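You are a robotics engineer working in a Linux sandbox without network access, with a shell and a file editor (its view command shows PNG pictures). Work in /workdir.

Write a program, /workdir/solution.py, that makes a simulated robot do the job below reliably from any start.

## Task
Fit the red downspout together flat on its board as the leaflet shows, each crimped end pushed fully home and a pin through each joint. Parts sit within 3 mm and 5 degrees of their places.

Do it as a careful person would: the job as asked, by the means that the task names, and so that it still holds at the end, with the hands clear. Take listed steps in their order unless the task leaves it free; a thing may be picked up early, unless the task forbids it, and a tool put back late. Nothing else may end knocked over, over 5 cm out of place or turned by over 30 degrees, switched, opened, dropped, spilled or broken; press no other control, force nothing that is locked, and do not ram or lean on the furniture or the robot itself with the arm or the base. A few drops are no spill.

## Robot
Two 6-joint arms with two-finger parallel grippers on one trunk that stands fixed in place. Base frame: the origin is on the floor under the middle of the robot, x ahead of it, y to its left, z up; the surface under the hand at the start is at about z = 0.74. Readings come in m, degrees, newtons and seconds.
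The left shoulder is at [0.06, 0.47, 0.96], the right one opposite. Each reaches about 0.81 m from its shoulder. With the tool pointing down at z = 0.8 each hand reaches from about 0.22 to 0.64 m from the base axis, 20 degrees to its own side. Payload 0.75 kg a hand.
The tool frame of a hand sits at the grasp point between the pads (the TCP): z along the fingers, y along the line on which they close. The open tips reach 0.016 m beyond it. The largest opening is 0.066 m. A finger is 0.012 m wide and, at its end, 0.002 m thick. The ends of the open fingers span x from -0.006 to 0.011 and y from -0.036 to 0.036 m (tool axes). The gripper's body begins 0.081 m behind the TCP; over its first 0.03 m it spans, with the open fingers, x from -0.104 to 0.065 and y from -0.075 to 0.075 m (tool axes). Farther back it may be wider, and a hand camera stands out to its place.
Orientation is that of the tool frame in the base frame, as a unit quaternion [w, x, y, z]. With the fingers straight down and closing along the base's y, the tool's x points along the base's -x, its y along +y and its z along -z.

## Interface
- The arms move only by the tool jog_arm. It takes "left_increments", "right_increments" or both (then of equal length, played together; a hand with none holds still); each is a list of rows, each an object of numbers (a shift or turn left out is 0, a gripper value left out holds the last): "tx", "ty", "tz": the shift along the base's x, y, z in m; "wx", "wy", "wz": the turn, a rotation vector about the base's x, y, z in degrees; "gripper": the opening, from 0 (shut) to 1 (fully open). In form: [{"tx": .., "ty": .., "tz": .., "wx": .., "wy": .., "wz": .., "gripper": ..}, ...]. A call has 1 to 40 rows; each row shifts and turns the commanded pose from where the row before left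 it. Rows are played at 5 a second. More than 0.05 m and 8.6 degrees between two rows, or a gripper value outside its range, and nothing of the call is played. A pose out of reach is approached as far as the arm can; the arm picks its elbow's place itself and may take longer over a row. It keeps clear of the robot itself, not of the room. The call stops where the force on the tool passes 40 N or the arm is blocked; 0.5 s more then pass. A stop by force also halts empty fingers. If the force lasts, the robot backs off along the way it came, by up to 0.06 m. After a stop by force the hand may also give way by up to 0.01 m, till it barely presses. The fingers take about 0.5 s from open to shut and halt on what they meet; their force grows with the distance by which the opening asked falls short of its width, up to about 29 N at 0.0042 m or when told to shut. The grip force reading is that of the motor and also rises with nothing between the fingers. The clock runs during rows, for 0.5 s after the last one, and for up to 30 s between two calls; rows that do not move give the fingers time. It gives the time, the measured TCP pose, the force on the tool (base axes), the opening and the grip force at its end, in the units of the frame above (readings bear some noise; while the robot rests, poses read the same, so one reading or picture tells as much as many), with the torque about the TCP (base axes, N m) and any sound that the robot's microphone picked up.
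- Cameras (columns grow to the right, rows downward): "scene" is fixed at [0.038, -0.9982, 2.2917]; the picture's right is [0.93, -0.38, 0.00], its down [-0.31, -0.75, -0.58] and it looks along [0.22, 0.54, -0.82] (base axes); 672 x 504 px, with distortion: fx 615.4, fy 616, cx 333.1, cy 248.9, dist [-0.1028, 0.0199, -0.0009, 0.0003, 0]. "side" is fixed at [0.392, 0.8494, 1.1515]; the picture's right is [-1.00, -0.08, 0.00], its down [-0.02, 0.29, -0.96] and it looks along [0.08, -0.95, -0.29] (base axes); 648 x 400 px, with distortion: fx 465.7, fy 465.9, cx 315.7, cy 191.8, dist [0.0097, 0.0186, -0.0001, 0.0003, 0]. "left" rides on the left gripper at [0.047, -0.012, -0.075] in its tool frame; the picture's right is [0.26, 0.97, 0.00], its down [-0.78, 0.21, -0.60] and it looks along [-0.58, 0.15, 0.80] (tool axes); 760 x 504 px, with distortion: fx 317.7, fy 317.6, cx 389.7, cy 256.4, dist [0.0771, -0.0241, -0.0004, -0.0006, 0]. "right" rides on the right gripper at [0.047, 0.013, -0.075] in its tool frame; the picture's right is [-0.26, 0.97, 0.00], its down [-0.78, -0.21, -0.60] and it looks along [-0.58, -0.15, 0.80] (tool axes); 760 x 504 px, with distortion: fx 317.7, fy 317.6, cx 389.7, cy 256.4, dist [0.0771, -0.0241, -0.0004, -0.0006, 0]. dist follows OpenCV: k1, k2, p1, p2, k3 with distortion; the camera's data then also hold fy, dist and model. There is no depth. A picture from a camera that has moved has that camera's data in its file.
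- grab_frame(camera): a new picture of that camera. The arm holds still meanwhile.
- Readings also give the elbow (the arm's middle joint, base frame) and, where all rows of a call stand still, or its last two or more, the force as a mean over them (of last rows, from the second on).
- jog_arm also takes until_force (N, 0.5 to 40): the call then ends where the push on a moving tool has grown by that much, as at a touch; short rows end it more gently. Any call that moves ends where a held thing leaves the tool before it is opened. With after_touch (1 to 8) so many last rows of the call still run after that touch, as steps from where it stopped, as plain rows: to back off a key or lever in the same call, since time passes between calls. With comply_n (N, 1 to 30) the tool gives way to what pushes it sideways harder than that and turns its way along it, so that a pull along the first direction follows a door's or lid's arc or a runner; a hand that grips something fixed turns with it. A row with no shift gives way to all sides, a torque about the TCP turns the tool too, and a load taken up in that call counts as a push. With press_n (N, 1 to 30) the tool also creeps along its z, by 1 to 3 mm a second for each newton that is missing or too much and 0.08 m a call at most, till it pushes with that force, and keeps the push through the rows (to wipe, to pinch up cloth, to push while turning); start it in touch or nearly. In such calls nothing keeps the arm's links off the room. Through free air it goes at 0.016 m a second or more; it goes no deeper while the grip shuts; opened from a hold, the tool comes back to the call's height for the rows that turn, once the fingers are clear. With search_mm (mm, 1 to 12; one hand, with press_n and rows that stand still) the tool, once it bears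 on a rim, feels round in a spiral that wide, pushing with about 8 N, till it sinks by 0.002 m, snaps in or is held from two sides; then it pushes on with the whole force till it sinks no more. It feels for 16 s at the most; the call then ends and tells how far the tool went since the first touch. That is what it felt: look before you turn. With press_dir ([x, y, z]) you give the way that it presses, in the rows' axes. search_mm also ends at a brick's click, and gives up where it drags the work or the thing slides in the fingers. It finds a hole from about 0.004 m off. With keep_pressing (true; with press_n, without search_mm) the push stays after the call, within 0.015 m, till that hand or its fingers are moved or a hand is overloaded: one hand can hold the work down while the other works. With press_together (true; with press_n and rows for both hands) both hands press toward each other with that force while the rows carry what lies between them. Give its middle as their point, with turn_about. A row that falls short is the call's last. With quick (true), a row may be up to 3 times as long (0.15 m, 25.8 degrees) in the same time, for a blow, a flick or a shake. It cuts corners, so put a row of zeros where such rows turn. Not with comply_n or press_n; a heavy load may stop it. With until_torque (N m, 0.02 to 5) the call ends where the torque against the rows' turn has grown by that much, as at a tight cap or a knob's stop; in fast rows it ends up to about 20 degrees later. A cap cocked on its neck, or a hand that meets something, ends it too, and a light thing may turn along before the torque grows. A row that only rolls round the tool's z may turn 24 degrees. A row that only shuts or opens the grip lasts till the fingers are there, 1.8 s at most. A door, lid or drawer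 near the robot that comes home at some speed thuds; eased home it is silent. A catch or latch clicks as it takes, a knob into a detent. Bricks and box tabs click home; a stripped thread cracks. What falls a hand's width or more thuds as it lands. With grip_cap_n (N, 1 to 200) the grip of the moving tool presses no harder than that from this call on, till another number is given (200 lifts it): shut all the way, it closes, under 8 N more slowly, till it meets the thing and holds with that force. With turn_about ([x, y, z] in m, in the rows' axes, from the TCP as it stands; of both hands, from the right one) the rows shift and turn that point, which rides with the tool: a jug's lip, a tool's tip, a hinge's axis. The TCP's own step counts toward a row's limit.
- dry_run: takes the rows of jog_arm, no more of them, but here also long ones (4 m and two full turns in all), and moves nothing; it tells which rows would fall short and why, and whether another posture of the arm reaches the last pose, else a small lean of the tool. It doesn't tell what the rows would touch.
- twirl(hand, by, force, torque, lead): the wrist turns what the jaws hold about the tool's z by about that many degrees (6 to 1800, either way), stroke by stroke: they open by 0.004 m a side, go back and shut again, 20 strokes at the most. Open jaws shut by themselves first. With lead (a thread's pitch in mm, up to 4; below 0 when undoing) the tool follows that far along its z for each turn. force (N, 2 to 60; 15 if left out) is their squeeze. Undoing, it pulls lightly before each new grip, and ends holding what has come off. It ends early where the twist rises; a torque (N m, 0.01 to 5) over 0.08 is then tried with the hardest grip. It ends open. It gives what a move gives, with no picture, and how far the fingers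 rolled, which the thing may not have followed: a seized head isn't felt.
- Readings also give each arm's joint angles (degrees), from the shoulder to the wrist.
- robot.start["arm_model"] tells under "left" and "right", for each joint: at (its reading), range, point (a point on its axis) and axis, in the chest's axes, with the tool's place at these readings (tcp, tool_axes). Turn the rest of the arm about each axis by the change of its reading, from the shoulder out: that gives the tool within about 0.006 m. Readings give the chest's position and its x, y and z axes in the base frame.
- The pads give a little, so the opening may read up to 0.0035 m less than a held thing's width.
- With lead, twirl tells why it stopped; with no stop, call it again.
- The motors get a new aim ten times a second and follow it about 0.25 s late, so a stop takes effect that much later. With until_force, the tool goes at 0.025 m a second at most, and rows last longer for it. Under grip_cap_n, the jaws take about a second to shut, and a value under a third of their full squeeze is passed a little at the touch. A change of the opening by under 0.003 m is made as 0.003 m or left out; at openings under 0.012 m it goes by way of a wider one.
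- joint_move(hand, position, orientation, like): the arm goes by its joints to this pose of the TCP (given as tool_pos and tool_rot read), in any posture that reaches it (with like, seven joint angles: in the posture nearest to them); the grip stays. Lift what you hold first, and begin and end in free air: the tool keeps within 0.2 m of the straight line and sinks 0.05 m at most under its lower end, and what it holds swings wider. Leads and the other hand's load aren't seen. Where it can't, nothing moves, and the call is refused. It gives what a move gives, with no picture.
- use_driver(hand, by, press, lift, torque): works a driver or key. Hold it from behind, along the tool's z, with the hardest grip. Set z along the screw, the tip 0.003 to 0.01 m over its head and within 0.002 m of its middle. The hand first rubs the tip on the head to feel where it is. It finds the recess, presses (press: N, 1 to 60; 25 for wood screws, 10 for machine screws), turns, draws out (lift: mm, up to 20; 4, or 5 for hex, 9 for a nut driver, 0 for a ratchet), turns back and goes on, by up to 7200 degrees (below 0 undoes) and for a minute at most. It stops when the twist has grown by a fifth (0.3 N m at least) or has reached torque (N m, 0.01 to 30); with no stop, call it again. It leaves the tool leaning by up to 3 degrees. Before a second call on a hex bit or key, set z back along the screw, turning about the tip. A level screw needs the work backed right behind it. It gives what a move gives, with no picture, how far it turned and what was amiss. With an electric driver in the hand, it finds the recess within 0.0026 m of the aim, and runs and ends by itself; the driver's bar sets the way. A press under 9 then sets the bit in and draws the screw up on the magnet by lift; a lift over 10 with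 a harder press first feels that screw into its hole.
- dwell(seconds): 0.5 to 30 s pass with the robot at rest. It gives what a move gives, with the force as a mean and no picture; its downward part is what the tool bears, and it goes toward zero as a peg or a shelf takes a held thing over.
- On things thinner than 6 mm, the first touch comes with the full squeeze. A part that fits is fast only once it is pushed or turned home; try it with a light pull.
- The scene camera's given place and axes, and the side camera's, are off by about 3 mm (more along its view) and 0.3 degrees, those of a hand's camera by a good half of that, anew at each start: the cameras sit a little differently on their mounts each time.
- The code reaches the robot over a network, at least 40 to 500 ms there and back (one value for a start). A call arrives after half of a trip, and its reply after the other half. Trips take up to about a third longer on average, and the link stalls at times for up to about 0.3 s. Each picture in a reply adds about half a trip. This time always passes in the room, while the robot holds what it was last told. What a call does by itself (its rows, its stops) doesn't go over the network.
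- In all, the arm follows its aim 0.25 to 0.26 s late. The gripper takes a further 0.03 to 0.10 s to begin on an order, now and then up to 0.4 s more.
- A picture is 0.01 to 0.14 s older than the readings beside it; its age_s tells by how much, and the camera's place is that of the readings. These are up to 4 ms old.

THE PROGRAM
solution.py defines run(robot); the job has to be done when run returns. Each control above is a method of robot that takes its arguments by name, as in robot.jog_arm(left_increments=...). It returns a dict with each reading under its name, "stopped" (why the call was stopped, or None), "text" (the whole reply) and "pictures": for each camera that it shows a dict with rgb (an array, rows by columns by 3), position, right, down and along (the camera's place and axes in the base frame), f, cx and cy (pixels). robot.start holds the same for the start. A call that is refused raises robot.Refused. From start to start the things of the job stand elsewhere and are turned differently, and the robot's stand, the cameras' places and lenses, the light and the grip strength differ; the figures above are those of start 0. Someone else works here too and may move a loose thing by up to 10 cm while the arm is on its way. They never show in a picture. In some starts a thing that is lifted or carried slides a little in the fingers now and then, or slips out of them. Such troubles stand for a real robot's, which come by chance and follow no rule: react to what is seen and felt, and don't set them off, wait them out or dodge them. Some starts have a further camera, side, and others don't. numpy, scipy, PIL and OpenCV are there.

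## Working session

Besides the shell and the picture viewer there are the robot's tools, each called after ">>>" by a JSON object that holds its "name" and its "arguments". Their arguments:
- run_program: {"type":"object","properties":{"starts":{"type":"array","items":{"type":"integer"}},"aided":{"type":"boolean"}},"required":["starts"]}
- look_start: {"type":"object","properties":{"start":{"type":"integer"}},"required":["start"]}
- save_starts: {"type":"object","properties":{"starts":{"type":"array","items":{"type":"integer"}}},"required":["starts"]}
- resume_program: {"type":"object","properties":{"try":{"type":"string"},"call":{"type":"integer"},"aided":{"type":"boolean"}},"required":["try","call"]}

Start 0 reads:
time_s: 0.0
left_tool_pos: [0.3916, 0.2238, 1.0188]
left_tool_rot: [-0.009, 0.001, 1.0, 0.006]
left_force: [-0.6, 0.0, -0.5]
left_wrist_torque: [-0.03, 0.01, -0.01]
left_width: 0.066
left_gripper_force: 0.0
left_joint angles: [36.6, 11.5, 0.0, 83.0, 0.1, 86.7, 36.4]
left_elbow: [0.1549, 0.4, 1.242]
right_tool_pos: [0.3132, -0.1642, 1.0337]
right_tool_rot: [-0.007, -0.003, 1.0, -0.008]
right_force: [0.8, 0.6, 1.0]
right_wrist_torque: [0.0, -0.02, -0.02]
right_width: 0.066
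right_gripper_force: 0.1
right_joint angles: [50.4, 8.2, 0.0, 84.7, 0.0, 88.4, 50.0]
right_elbow: [0.1249, -0.3918, 1.248]
chest position: [0.0001, 0.0002, 0.96]
chest axes: [[1.0, 0.0, 0.0], [0.0, 1.0, 0.0], [0.0, 0.0, 1.0]]
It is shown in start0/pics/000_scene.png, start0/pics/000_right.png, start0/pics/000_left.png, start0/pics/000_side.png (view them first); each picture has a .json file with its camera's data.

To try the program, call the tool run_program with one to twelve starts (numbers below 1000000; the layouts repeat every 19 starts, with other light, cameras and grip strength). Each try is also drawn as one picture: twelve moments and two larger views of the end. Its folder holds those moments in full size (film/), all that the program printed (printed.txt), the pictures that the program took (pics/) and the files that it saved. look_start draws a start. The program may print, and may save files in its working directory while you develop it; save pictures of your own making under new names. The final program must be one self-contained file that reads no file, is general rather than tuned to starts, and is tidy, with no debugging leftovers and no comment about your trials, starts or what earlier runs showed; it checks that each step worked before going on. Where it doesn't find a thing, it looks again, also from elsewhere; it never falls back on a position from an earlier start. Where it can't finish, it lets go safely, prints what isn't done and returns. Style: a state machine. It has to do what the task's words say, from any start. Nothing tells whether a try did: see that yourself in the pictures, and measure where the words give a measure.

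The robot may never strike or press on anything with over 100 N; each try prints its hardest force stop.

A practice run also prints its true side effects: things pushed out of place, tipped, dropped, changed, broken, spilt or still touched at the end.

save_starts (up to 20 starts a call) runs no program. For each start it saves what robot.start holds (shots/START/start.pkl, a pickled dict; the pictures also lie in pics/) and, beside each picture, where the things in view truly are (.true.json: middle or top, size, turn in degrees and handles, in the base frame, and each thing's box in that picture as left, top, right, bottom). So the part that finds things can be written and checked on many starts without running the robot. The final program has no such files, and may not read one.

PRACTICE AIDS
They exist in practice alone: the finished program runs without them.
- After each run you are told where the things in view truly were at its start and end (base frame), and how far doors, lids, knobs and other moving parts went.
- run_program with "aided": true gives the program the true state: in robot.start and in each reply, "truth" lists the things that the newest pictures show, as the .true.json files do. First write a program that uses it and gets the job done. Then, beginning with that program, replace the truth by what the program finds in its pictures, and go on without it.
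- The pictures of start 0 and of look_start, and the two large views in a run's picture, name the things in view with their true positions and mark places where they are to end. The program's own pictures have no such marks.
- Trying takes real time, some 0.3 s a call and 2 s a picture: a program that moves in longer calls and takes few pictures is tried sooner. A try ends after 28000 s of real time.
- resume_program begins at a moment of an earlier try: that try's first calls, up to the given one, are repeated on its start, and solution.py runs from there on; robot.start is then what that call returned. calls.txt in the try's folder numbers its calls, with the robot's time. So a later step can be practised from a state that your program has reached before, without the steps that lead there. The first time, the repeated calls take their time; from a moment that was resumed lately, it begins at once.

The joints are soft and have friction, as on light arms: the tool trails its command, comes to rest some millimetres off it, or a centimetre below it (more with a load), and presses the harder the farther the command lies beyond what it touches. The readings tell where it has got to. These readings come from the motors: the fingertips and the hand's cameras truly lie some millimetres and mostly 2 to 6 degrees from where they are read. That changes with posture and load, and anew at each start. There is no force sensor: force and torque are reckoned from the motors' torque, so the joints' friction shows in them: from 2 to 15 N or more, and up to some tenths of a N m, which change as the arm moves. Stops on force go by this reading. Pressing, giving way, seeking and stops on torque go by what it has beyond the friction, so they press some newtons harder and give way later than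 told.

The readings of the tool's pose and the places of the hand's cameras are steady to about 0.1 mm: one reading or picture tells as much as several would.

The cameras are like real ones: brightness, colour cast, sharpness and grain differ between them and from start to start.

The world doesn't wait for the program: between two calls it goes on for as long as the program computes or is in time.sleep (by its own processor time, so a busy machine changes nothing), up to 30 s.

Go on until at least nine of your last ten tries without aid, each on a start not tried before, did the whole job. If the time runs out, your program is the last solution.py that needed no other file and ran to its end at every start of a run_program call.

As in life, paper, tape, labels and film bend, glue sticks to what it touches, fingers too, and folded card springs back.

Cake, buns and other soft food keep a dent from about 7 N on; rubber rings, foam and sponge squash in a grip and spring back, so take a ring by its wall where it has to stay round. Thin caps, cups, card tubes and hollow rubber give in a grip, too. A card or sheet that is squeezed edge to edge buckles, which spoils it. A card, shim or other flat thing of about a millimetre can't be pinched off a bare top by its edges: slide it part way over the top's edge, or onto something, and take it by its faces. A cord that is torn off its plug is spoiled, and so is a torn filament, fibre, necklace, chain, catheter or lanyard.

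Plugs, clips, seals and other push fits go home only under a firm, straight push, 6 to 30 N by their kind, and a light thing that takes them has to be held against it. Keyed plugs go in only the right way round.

```bash
cd /workdir; ls -laR . | head -60; cat start0/pics/*.json; nproc; free -g; python3 -c "import numpy, scipy, cv2, PIL; print(numpy.__version__, scipy.__version__, cv2.__version__, PIL.__version__)"; python3 --version
```

```text
.:
total 16
drwxr-xr-x  4 agent agent 4096 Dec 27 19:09 .
drwxr-xr-x 22 root  root  4096 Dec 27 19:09 ..
drwxr-xr-x  2 agent agent 4096 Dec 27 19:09 pics
drwxr-xr-x  3 agent agent 4096 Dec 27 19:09 start0

./pics:
total 8
drwxr-xr-x 2 agent agent 4096 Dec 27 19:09 .
drwxr-xr-x 4 agent agent 4096 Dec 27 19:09 ..

./start0:
total 12
drwxr-xr-x 3 agent agent 4096 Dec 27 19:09 .
drwxr-xr-x 4 agent agent 4096 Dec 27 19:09 ..
drwxr-xr-x 2 agent agent 4096 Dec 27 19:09 pics

./start0/pics:
total 1796
drwxr-xr-x 2 agent agent   4096 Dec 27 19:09 .
drwxr-xr-x 3 agent agent   4096 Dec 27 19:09 ..
-rw-r--r-- 1 agent agent    278 Jan  1  1970 000_left.json
-rw-r--r-- 1 agent agent 461012 Jan  1  1970 000_left.png
-rw-r--r-- 1 agent agent    281 Jan  1  1970 000_right.json
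-rw-r--r-- 1 agent agent 508194 Jan  1  1970 000_right.png
-rw-r--r-- 1 agent agent    277 Jan  1  1970 000_scene.json
-rw-r--r-- 1 agent agent 493329 Jan  1  1970 000_scene.png
-rw-r--r-- 1 agent agent    275 Jan  1  1970 000_side.json
-rw-r--r-- 1 agent agent 342088 Jan  1  1970 000_side.png
{"position": [0.3462, 0.2104, 1.0946], "right": [-0.2556, 0.9666, 0.0141], "down": [0.7863, 0.1994, 0.5848], "along": [0.5625, 0.1605, -0.8111], "f": 317.7, "cx": 389.7, "cy": 256.4, "fy": 317.6, "dist": [0.0771, -0.0241, -0.0004, -0.0006, 0], "model": "radial", "age_s": 0.019}{"position": [0.2678, -0.1501, 1.1099], "right": [0.2503, 0.9679, -0.0217], "down": [0.7854, -0.1899, 0.5892], "along": [0.5662, -0.1645, -0.8077], "f": 317.7, "cx": 389.7, "cy": 256.4, "fy": 317.6, "dist": [0.0771, -0.0241, -0.0004, -0.0006, 0], "model": "radial", "age_s": 0.031}{"position": [0.038, -0.9982, 2.2917], "right": [0.9257, -0.3783, 0.0], "down": [-0.3084, -0.7545, -0.5794], "along": [0.2192, 0.5363, -0.8151], "f": 615.4, "cx": 333.1, "cy": 248.9, "fy": 616.0, "dist": [-0.1028, 0.0199, -0.0009, 0.0003, 0], "model": "radial", "age_s": 0.077}{"position": [0.392, 0.8494, 1.1515], "right": [-0.9969, -0.0788, 0.0], "down": [-0.0229, 0.2894, -0.9569], "along": [0.0754, -0.954, -0.2903], "f": 465.7, "cx": 315.7, "cy": 191.8, "fy": 465.9, "dist": [0.0097, 0.0186, -0.0001, 0.0003, 0], "model": "radial", "age_s": 0.057}2
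               total        used        free      shared  buff/cache   available
Mem:               3           0           3           0           0           3
Swap:              0           0           0
2.3.5 1.16.1 4.12.0 12.3.0
Python 3.13.15
```

View /workdir/start0/pics/000_scene.png

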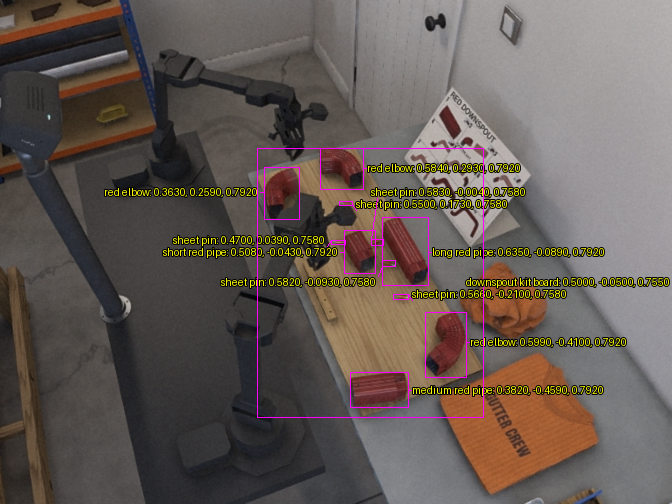

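View /workdir/start0/pics/000_right.png

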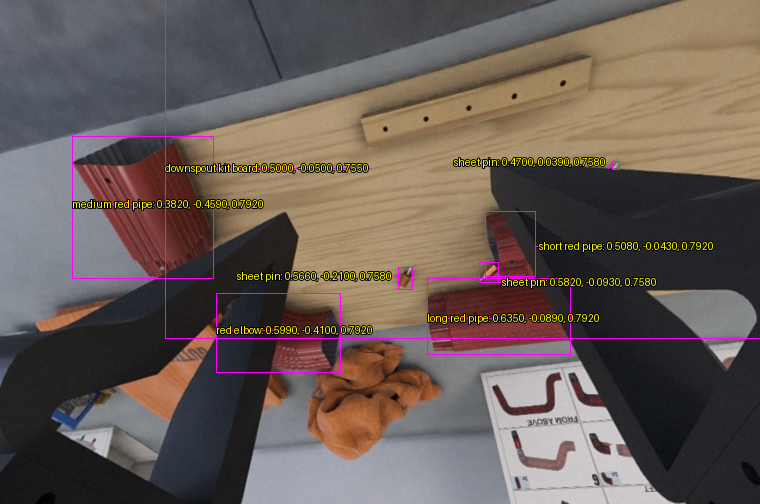

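View /workdir/start0/pics/000_left.png

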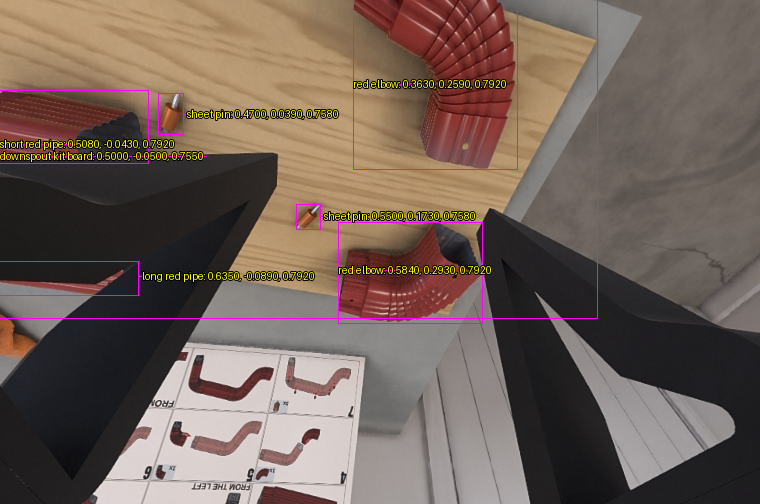

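View /workdir/start0/pics/000_side.png

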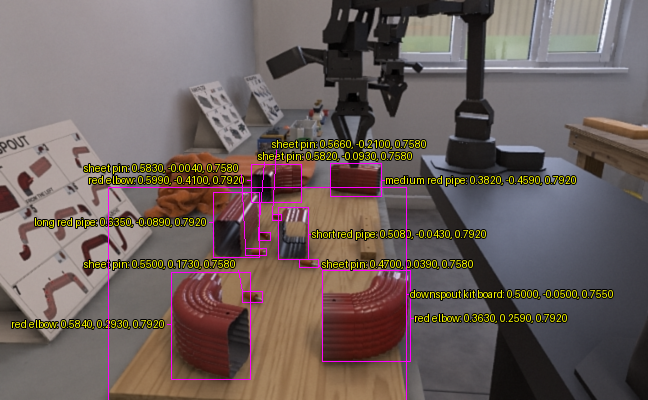

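>>> {"name": "save_starts", "arguments": {"starts": [0,1,2,3,4,5,6,7,8,9,10,11,12,13,14,15,16,17,18]}}

```text
shots/0: start.pkl, pics/000_scene.true.json, pics/000_right.true.json, pics/000_left.true.json, pics/000_side.true.json
shots/1: start.pkl, pics/000_scene.true.json, pics/000_right.true.json, pics/000_left.true.json, pics/000_side.true.json
shots/2: start.pkl, pics/000_scene.true.json, pics/000_right.true.json, pics/000_left.true.json, pics/000_side.true.json
shots/3: start.pkl, pics/000_scene.true.json, pics/000_right.true.json, pics/000_left.true.json, pics/000_side.true.json
shots/4: start.pkl, pics/000_scene.true.json, pics/000_right.true.json, pics/000_left.true.json, pics/000_side.true.json
shots/5: start.pkl, pics/000_scene.true.json, pics/000_right.true.json, pics/000_left.true.json, pics/000_side.true.json
shots/6: start.pkl, pics/000_scene.true.json, pics/000_right.true.json, pics/000_left.true.json, pics/000_side.true.json
shots/7: start.pkl, pics/000_scene.true.json, pics/000_right.true.json, pics/000_left.true.json, pics/000_side.true.json
shots/8: start.pkl, pics/000_scene.true.json, pics/000_right.true.json, pics/000_left.true.json, pics/000_side.true.json
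shots/9: start.pkl, pics/000_scene.true.json, pics/000_right.true.json, pics/000_left.true.json, pics/000_side.true.json
shots/10: start.pkl, pics/000_scene.true.json, pics/000_right.true.json, pics/000_left.true.json, pics/000_side.true.json
shots/11: start.pkl, pics/000_scene.true.json, pics/000_right.true.json, pics/000_left.true.json, pics/000_side.true.json
shots/12: start.pkl, pics/000_scene.true.json, pics/000_right.true.json, pics/000_left.true.json, pics/000_side.true.json
shots/13: start.pkl, pics/000_scene.true.json, pics/000_right.true.json, pics/000_left.true.json, pics/000_side.true.json
shots/14: start.pkl, pics/000_scene.true.json, pics/000_right.true.json, pics/000_left.true.json, pics/000_side.true.json
shots/15: start.pkl, pics/000_scene.true.json, pics/000_right.true.json, pics/000_left.true.json, pics/000_side.true.json
shots/16: start.pkl, pics/000_scene.true.json, pics/000_right.true.json, pics/000_left.true.json, pics/000_side.true.json
shots/17: start.pkl, pics/000_scene.true.json, pics/000_right.true.json, pics/000_left.true.json, pics/000_side.true.json
shots/18: start.pkl, pics/000_scene.true.json, pics/000_right.true.json, pics/000_left.true.json, pics/000_side.true.json
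```

```bash
cd /workdir; ls -R shots | head -40
```

```text
shots:
0
1
10
11
12
13
14
15
16
17
18
2
3
4
5
6
7
8
9

shots/0:
pics
start.pkl

shots/0/pics:
000_left.json
000_left.png
000_left.true.json
000_right.json
000_right.png
000_right.true.json
000_scene.json
000_scene.png
000_scene.true.json
000_side.json
000_side.png
000_side.true.json

shots/1:
```

```bash
cd /workdir; cat shots/0/pics/000_scene.true.json; echo; python3 -c "
import pickle
d=pickle.load(open('shots/0/start.pkl','rb'))
for k,v in d.items():
    if k=='pictures':
        for c,p in v.items(): print(c,{a:(b if a!='rgb' else b.shape) for a,b in p.items()})
    else: print(k,repr(v))
"
```

```text
{"time_s": 0.0, "things": [{"name": "red elbow", "centre": [0.363, 0.259, 0.792], "size": [0.13, 0.129, 0.08], "yaw": -176.0, "tilt": 0, "foot_top_z": [0.752, 0.832], "box": [264, 167, 299, 219]}, {"name": "short red pipe", "centre": [0.508, -0.043, 0.792], "size": [0.098, 0.057, 0.08], "yaw": -88.0, "tilt": 0, "foot_top_z": [0.752, 0.832], "box": [344, 230, 375, 273]}, {"name": "red elbow", "centre": [0.584, 0.293, 0.792], "size": [0.13, 0.129, 0.08], "yaw": -15.0, "tilt": 180, "foot_top_z": [0.752, 0.832], "box": [320, 148, 363, 189]}, {"name": "long red pipe", "centre": [0.635, -0.089, 0.792], "size": [0.198, 0.057, 0.08], "yaw": -90.0, "tilt": 0, "foot_top_z": [0.752, 0.832], "box": [382, 217, 428, 285]}, {"name": "red elbow", "centre": [0.599, -0.41, 0.792], "size": [0.13, 0.129, 0.08], "yaw": -90.0, "tilt": 180, "foot_top_z": [0.752, 0.832], "box": [425, 312, 466, 377]}, {"name": "medium red pipe", "centre": [0.382, -0.459, 0.792], "size": [0.138, 0.057, 0.08], "yaw": -14.0, "tilt": 0, "foot_top_z": [0.752, 0.832], "box": [350, 372, 408, 407]}, {"name": "sheet pin", "centre": [0.55, 0.173, 0.758], "size":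 [0.013, 0.013, 0.042], "yaw": 60.0, "tilt": 90, "foot_top_z": [0.752, 0.765], "box": [339, 201, 352, 205]}, {"name": "sheet pin", "centre": [0.582, -0.093, 0.758], "size": [0.013, 0.013, 0.042], "yaw": -135.0, "tilt": 90, "foot_top_z": [0.752, 0.765], "box": [382, 260, 395, 266]}, {"name": "sheet pin", "centre": [0.566, -0.21, 0.758], "size": [0.013, 0.013, 0.042], "yaw": 57.0, "tilt": 90, "foot_top_z": [0.752, 0.765], "box": [393, 294, 408, 299]}, {"name": "sheet pin", "centre": [0.583, -0.004, 0.758], "size": [0.013, 0.013, 0.042], "yaw": -89.0, "tilt": 90, "foot_top_z": [0.752, 0.765], "box": [371, 239, 383, 245]}, {"name": "sheet pin", "centre": [0.47, 0.039, 0.758], "size": [0.013, 0.013, 0.042], "yaw": 66.0, "tilt": 90, "foot_top_z": [0.752, 0.765], "box": [331, 240, 345, 244]}, {"name": "downspout kit board", "centre": [0.5, -0.05, 0.755], "size": [0.9, 0.36, 0.03], "yaw": -90.0, "tilt": 0, "foot_top_z": [0.74, 0.77], "box": [257, 148, 483, 417]}]}
stopped None
text 'time_s: 0.0\nleft_tool_pos: [0.3916, 0.2238, 1.0188]\nleft_tool_rot: [-0.009, 0.001, 1.0, 0.006]\nleft_force: [-0.6, 0.0, -0.5]\nleft_wrist_torque: [-0.03, 0.01, -0.01]\nleft_width: 0.066\nleft_gripper_force: 0.0\nleft_joint angles: [36.6, 11.5, 0.0, 83.0, 0.1, 86.7, 36.4]\nleft_elbow: [0.1549, 0.4, 1.242]\nright_tool_pos: [0.3132, -0.1642, 1.0337]\nright_tool_rot: [-0.007, -0.003, 1.0, -0.008]\nright_force: [0.8, 0.6, 1.0]\nright_wrist_torque: [0.0, -0.02, -0.02]\nright_width: 0.066\nright_gripper_force: 0.1\nright_joint angles: [50.4, 8.2, 0.0, 84.7, 0.0, 88.4, 50.0]\nright_elbow: [0.1249, -0.3918, 1.248]\nchest position: [0.0001, 0.0002, 0.96]\nchest axes: [[1.0, 0.0, 0.0], [0.0, 1.0, 0.0], [0.0, 0.0, 1.0]]'
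time_s 0.0
left_tool_pos [0.3916, 0.2238, 1.0188]
left_tool_rot [-0.009, 0.001, 1.0, 0.006]
left_force [-0.6, 0.0, -0.5]
left_wrist_torque [-0.03, 0.01, -0.01]
left_width 0.066
left_gripper_force 0.0
left_joint angles [36.6, 11.5, 0.0, 83.0, 0.1, 86.7, 36.4]
left_elbow [0.1549, 0.4, 1.242]
right_tool_pos [0.3132, -0.1642, 1.0337]
right_tool_rot [-0.007, -0.003, 1.0, -0.008]
right_force [0.8, 0.6, 1.0]
right_wrist_torque [0.0, -0.02, -0.02]
right_width 0.066
right_gripper_force 0.1
right_joint angles [50.4, 8.2, 0.0, 84.7, 0.0, 88.4, 50.0]
right_elbow [0.1249, -0.3918, 1.248]
chest position [0.0001, 0.0002, 0.96]
chest axes [[1.0, 0.0, 0.0], [0.0, 1.0, 0.0], [0.0, 0.0, 1.0]]
scene {'position': array([ 0.038 , -0.9982,  2.2917]), 'right': array([ 0.9257, -0.3783,  0.    ]), 'down': array([-0.3084, -0.7545, -0.5794]), 'along': array([ 0.2192,  0.5363, -0.8151]), 'f': 615.4, 'cx': 333.1, 'cy': 248.9, 'fy': 616.0, 'dist': array([-0.1028,  0.0199, -0.0009,  0.0003,  0.    ]), 'model': 'radial', 'age_s': 0.077, 'rgb': (504, 672, 3)}
right {'position': array([ 0.2678, -0.1501,  1.1099]), 'right': array([ 0.2503,  0.9679, -0.0217]), 'down': array([ 0.7854, -0.1899,  0.5892]), 'along': array([ 0.5662, -0.1645, -0.8077]), 'f': 317.7, 'cx': 389.7, 'cy': 256.4, 'fy': 317.6, 'dist': array([ 0.0771, -0.0241, -0.0004, -0.0006,  0.    ]), 'model': 'radial', 'age_s': 0.031, 'rgb': (504, 760, 3)}
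left {'position': array([0.3462, 0.2104, 1.0946]), 'right': array([-0.2556,  0.9666,  0.0141]), 'down': array([0.7863, 0.1994, 0.5848]), 'along': array([ 0.5625,  0.1605, -0.8111]), 'f': 317.7, 'cx': 389.7, 'cy': 256.4, 'fy': 317.6, 'dist': array([ 0.0771, -0.0241, -0.0004, -0.0006,  0.    ]), 'model': 'radial', 'age_s': 0.019, 'rgb': (504, 760, 3)}
side {'position': array([0.392 , 0.8494, 1.1515]), 'right': array([-0.9969, -0.0788,  0.    ]), 'down': array([-0.0229,  0.2894, -0.9569]), 'along': array([ 0.0754, -0.954 , -0.2903]), 'f': 465.7, 'cx': 315.7, 'cy': 191.8, 'fy': 465.9, 'dist': array([ 0.0097,  0.0186, -0.0001,  0.0003,  0.    ]), 'model': 'radial', 'age_s': 0.057, 'rgb': (400, 648, 3)}
arm_model {'left': {'at': [36.58, 11.51, 0.0, 82.99, 0.08, 86.73, 36.45], 'range': [[-175.0, 175.0], [-104.0, 70.0], [0.0, 0.0], [2.0, 178.0], [-175.0, 175.0], [-105.0, 126.0], [-175.0, 175.0]], 'point': [[0.06, 0.47, -0.048], [0.06, 0.47, 0.0], [0.06, 0.47, 0.0], [0.1549, 0.3995, 0.2821], [0.315, 0.2807, 0.2664], [0.3951, 0.2213, 0.2585], [0.3932, 0.2225, 0.1538]], 'axis': [[0.0, 0.0, -1.0], [0.5959, 0.803, 0.0], [0.0, 0.0, 0.0], [0.5959, 0.803, 0.0], [-0.8005, 0.5941, 0.0785], [0.5959, 0.8031, -0.0013], [0.0181, -0.0118, 0.9998]], 'slides': [False, False, False, False, False, False, False], 'tcp': [0.3916, 0.2237, 0.0588], 'tool_axes': [[-0.9998, 0.0013, 0.0173], [0.0015, 0.9999, 0.0117], [-0.0173, 0.0118, -0.9998]]}, 'right': {'at': [50.36, 8.17, 0.0, 84.69, 0.04, 88.4, 50.05], 'range': [[-175.0, 175.0], [-104.0, 70.0], [0.0, 0.0], [2.0, 178.0], [-175.0, 175.0], [-105.0, 126.0], [-175.0, 175.0]], 'point': [[0.06, -0.47, -0.0481], [0.06, -0.47, 0.0], [0.06, -0.47, 0.0], [0.1248, -0.3918, 0.2885], [0.2522, -0.2379, 0.2785], [0.316, -0.161, 0.2735], [0.3144, -0.1628, 0.1688]],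 'axis': [[0.0, 0.0, 1.0], [-0.7701, 0.6379, 0.0], [0.0, 0.0, 0.0], [-0.7701, 0.6379, 0.0], [0.6372, 0.7691, -0.0499], [-0.7701, 0.638, 0.0007], [-0.0146, -0.0165, -0.9998]], 'slides': [False, False, False, False, False, False, False], 'tcp': [0.3131, -0.1643, 0.0738], 'tool_axes': [[-0.9999, -0.0045, 0.0139], [-0.0047, 0.9999, -0.0164], [-0.0138, -0.0165, -0.9998]]}}
```

```bash
cd /workdir; mkdir -p tmp; cat > tmp/mont.py <<'E'
import pickle, numpy as np
from PIL import Image
ims=[]
for s in range(19):
    d=pickle.load(open(f'shots/{s}/start.pkl','rb'))
    print(s,[(c,p['rgb'].shape[:2],round(p['f'])) for c,p in d['pictures'].items()], d['pictures']['scene']['position'], d['left_tool_pos'], d['right_tool_pos'])
    ims.append(Image.fromarray(d['pictures']['scene']['rgb']).resize((672,504)))
for j in range(0,19,6):
    M=Image.new('RGB',(672*3,504*2))
    for i,im in enumerate(ims[j:j+6]): M.paste(im,((i%3)*672,(i//3)*504))
    M.save(f'tmp/m{j}.png')
E
python3 tmp/mont.py
```

```text
0 [('scene', (504, 672), 615), ('right', (504, 760), 318), ('left', (504, 760), 318), ('side', (400, 648), 466)] [ 0.038  -0.9982  2.2917] [0.3916, 0.2238, 1.0188] [0.3132, -0.1642, 1.0337]
1 [('scene', (504, 672), 479), ('right', (504, 760), 318), ('left', (504, 760), 318), ('side', (400, 648), 553)] [0.2767 0.539  1.7496] [0.2987, 0.191, 1.0999] [0.2831, -0.0541, 1.0512]
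2 [('scene', (504, 672), 541), ('right', (504, 760), 318), ('left', (504, 760), 318), ('side', (400, 648), 553)] [0.8493 0.6008 1.6386] [0.3566, 0.3563, 1.0653] [0.349, -0.0392, 1.0163]
3 [('scene', (504, 672), 546), ('right', (504, 760), 318), ('left', (504, 760), 318), ('side', (400, 648), 439)] [0.4445 0.6455 1.6907] [0.33, 0.1274, 0.9976] [0.3231, -0.7206, 1.0605]
4 [('scene', (504, 672), 452), ('right', (504, 760), 318), ('left', (504, 760), 318), ('side', (400, 648), 553)] [0.2295 0.742  1.5211] [0.2766, 0.0869, 1.0604] [0.3694, -0.1952, 0.9989]
5 [('scene', (504, 672), 441), ('right', (504, 760), 318), ('left', (504, 760), 318), ('side', (400, 648), 457)] [ 0.1394 -0.815   1.6868] [0.3628, 0.2086, 1.0418] [0.3454, -0.6946, 1.0521]
6 [('scene', (504, 672), 438), ('right', (504, 760), 318), ('left', (504, 760), 318), ('side', (400, 648), 481)] [ 0.4798 -0.4462  1.6952] [0.3723, 0.323, 1.1007] [0.3473, -0.0558, 0.9968]
7 [('scene', (504, 672), 615), ('right', (504, 760), 318), ('left', (504, 760), 318), ('side', (400, 648), 533)] [0.1847 0.923  1.8535] [0.2653, 0.1179, 1.0684] [0.3275, -0.1317, 1.037]
8 [('scene', (504, 672), 502), ('right', (504, 760), 318), ('left', (504, 760), 318), ('side', (400, 648), 553)] [ 0.2304 -0.7614  1.7703] [0.2617, 0.1241, 1.0809] [0.3248, -0.7192, 1.0743]
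9 [('scene', (504, 672), 615), ('right', (504, 760), 318), ('left', (504, 760), 318), ('side', (400, 648), 494)] [-0.0857  0.8054  2.349 ] [0.3097, 0.1725, 1.1114] [0.3425, -0.0812, 0.9967]
10 [('scene', (504, 672), 509), ('right', (504, 760), 318), ('left', (504, 760), 318), ('side', (400, 648), 553)] [0.3288 0.6411 1.6545] [0.3206, 0.15, 1.0244] [0.331, -0.1228, 1.0385]
11 [('scene', (504, 672), 411), ('right', (504, 760), 318), ('left', (504, 760), 318), ('side', (400, 648), 553)] [ 0.6842 -0.4482  1.7013] [0.2885, 0.2056, 1.112] [0.3411, -0.0861, 0.997]
12 [('scene', (504, 672), 496), ('right', (504, 760), 318), ('left', (504, 760), 318), ('side', (400, 648), 553)] [0.3174 0.8448 1.4549] [0.3044, 0.1809, 1.1103] [0.3389, -0.0958, 0.9975]
13 [('scene', (504, 672), 558), ('right', (504, 760), 318), ('left', (504, 760), 318), ('side', (400, 648), 536)] [0.6179 0.6055 1.6418] [0.3363, 0.2494, 1.1085] [0.3346, -0.1115, 1.0482]
14 [('scene', (504, 672), 514), ('right', (504, 760), 318), ('left', (504, 760), 318), ('side', (400, 648), 510)] [0.4039 0.7518 1.5419] [0.3685, 0.1969, 0.9982] [0.3407, -0.0885, 1.0292]
15 [('scene', (504, 672), 521), ('right', (504, 760), 318), ('left', (504, 760), 318), ('side', (400, 648), 546)] [ 0.322  -0.8522  1.4934] [0.3348, 0.1138, 0.998] [0.3316, -0.1205, 0.9974]
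16 [('scene', (504, 672), 483), ('right', (504, 760), 318), ('left', (504, 760), 318), ('side', (400, 648), 553)] [0.1023 0.7724 1.4163] [0.3443, 0.2388, 1.087] [0.2786, -0.0768, 1.0781]
17 [('scene', (504, 672), 615), ('right', (504, 760), 318), ('left', (504, 760), 318), ('side', (400, 648), 553)] [ 0.1556 -1.1511  2.142 ] [0.3593, 0.2142, 1.0382] [0.3374, -0.1017, 0.9973]
18 [('scene', (504, 672), 505), ('right', (504, 760), 318), ('left', (504, 760), 318), ('side', (400, 648), 553)] [0.3467 0.6648 1.5227] [0.3362, 0.1093, 1.0211] [0.3722, -0.1886, 0.9985]
```

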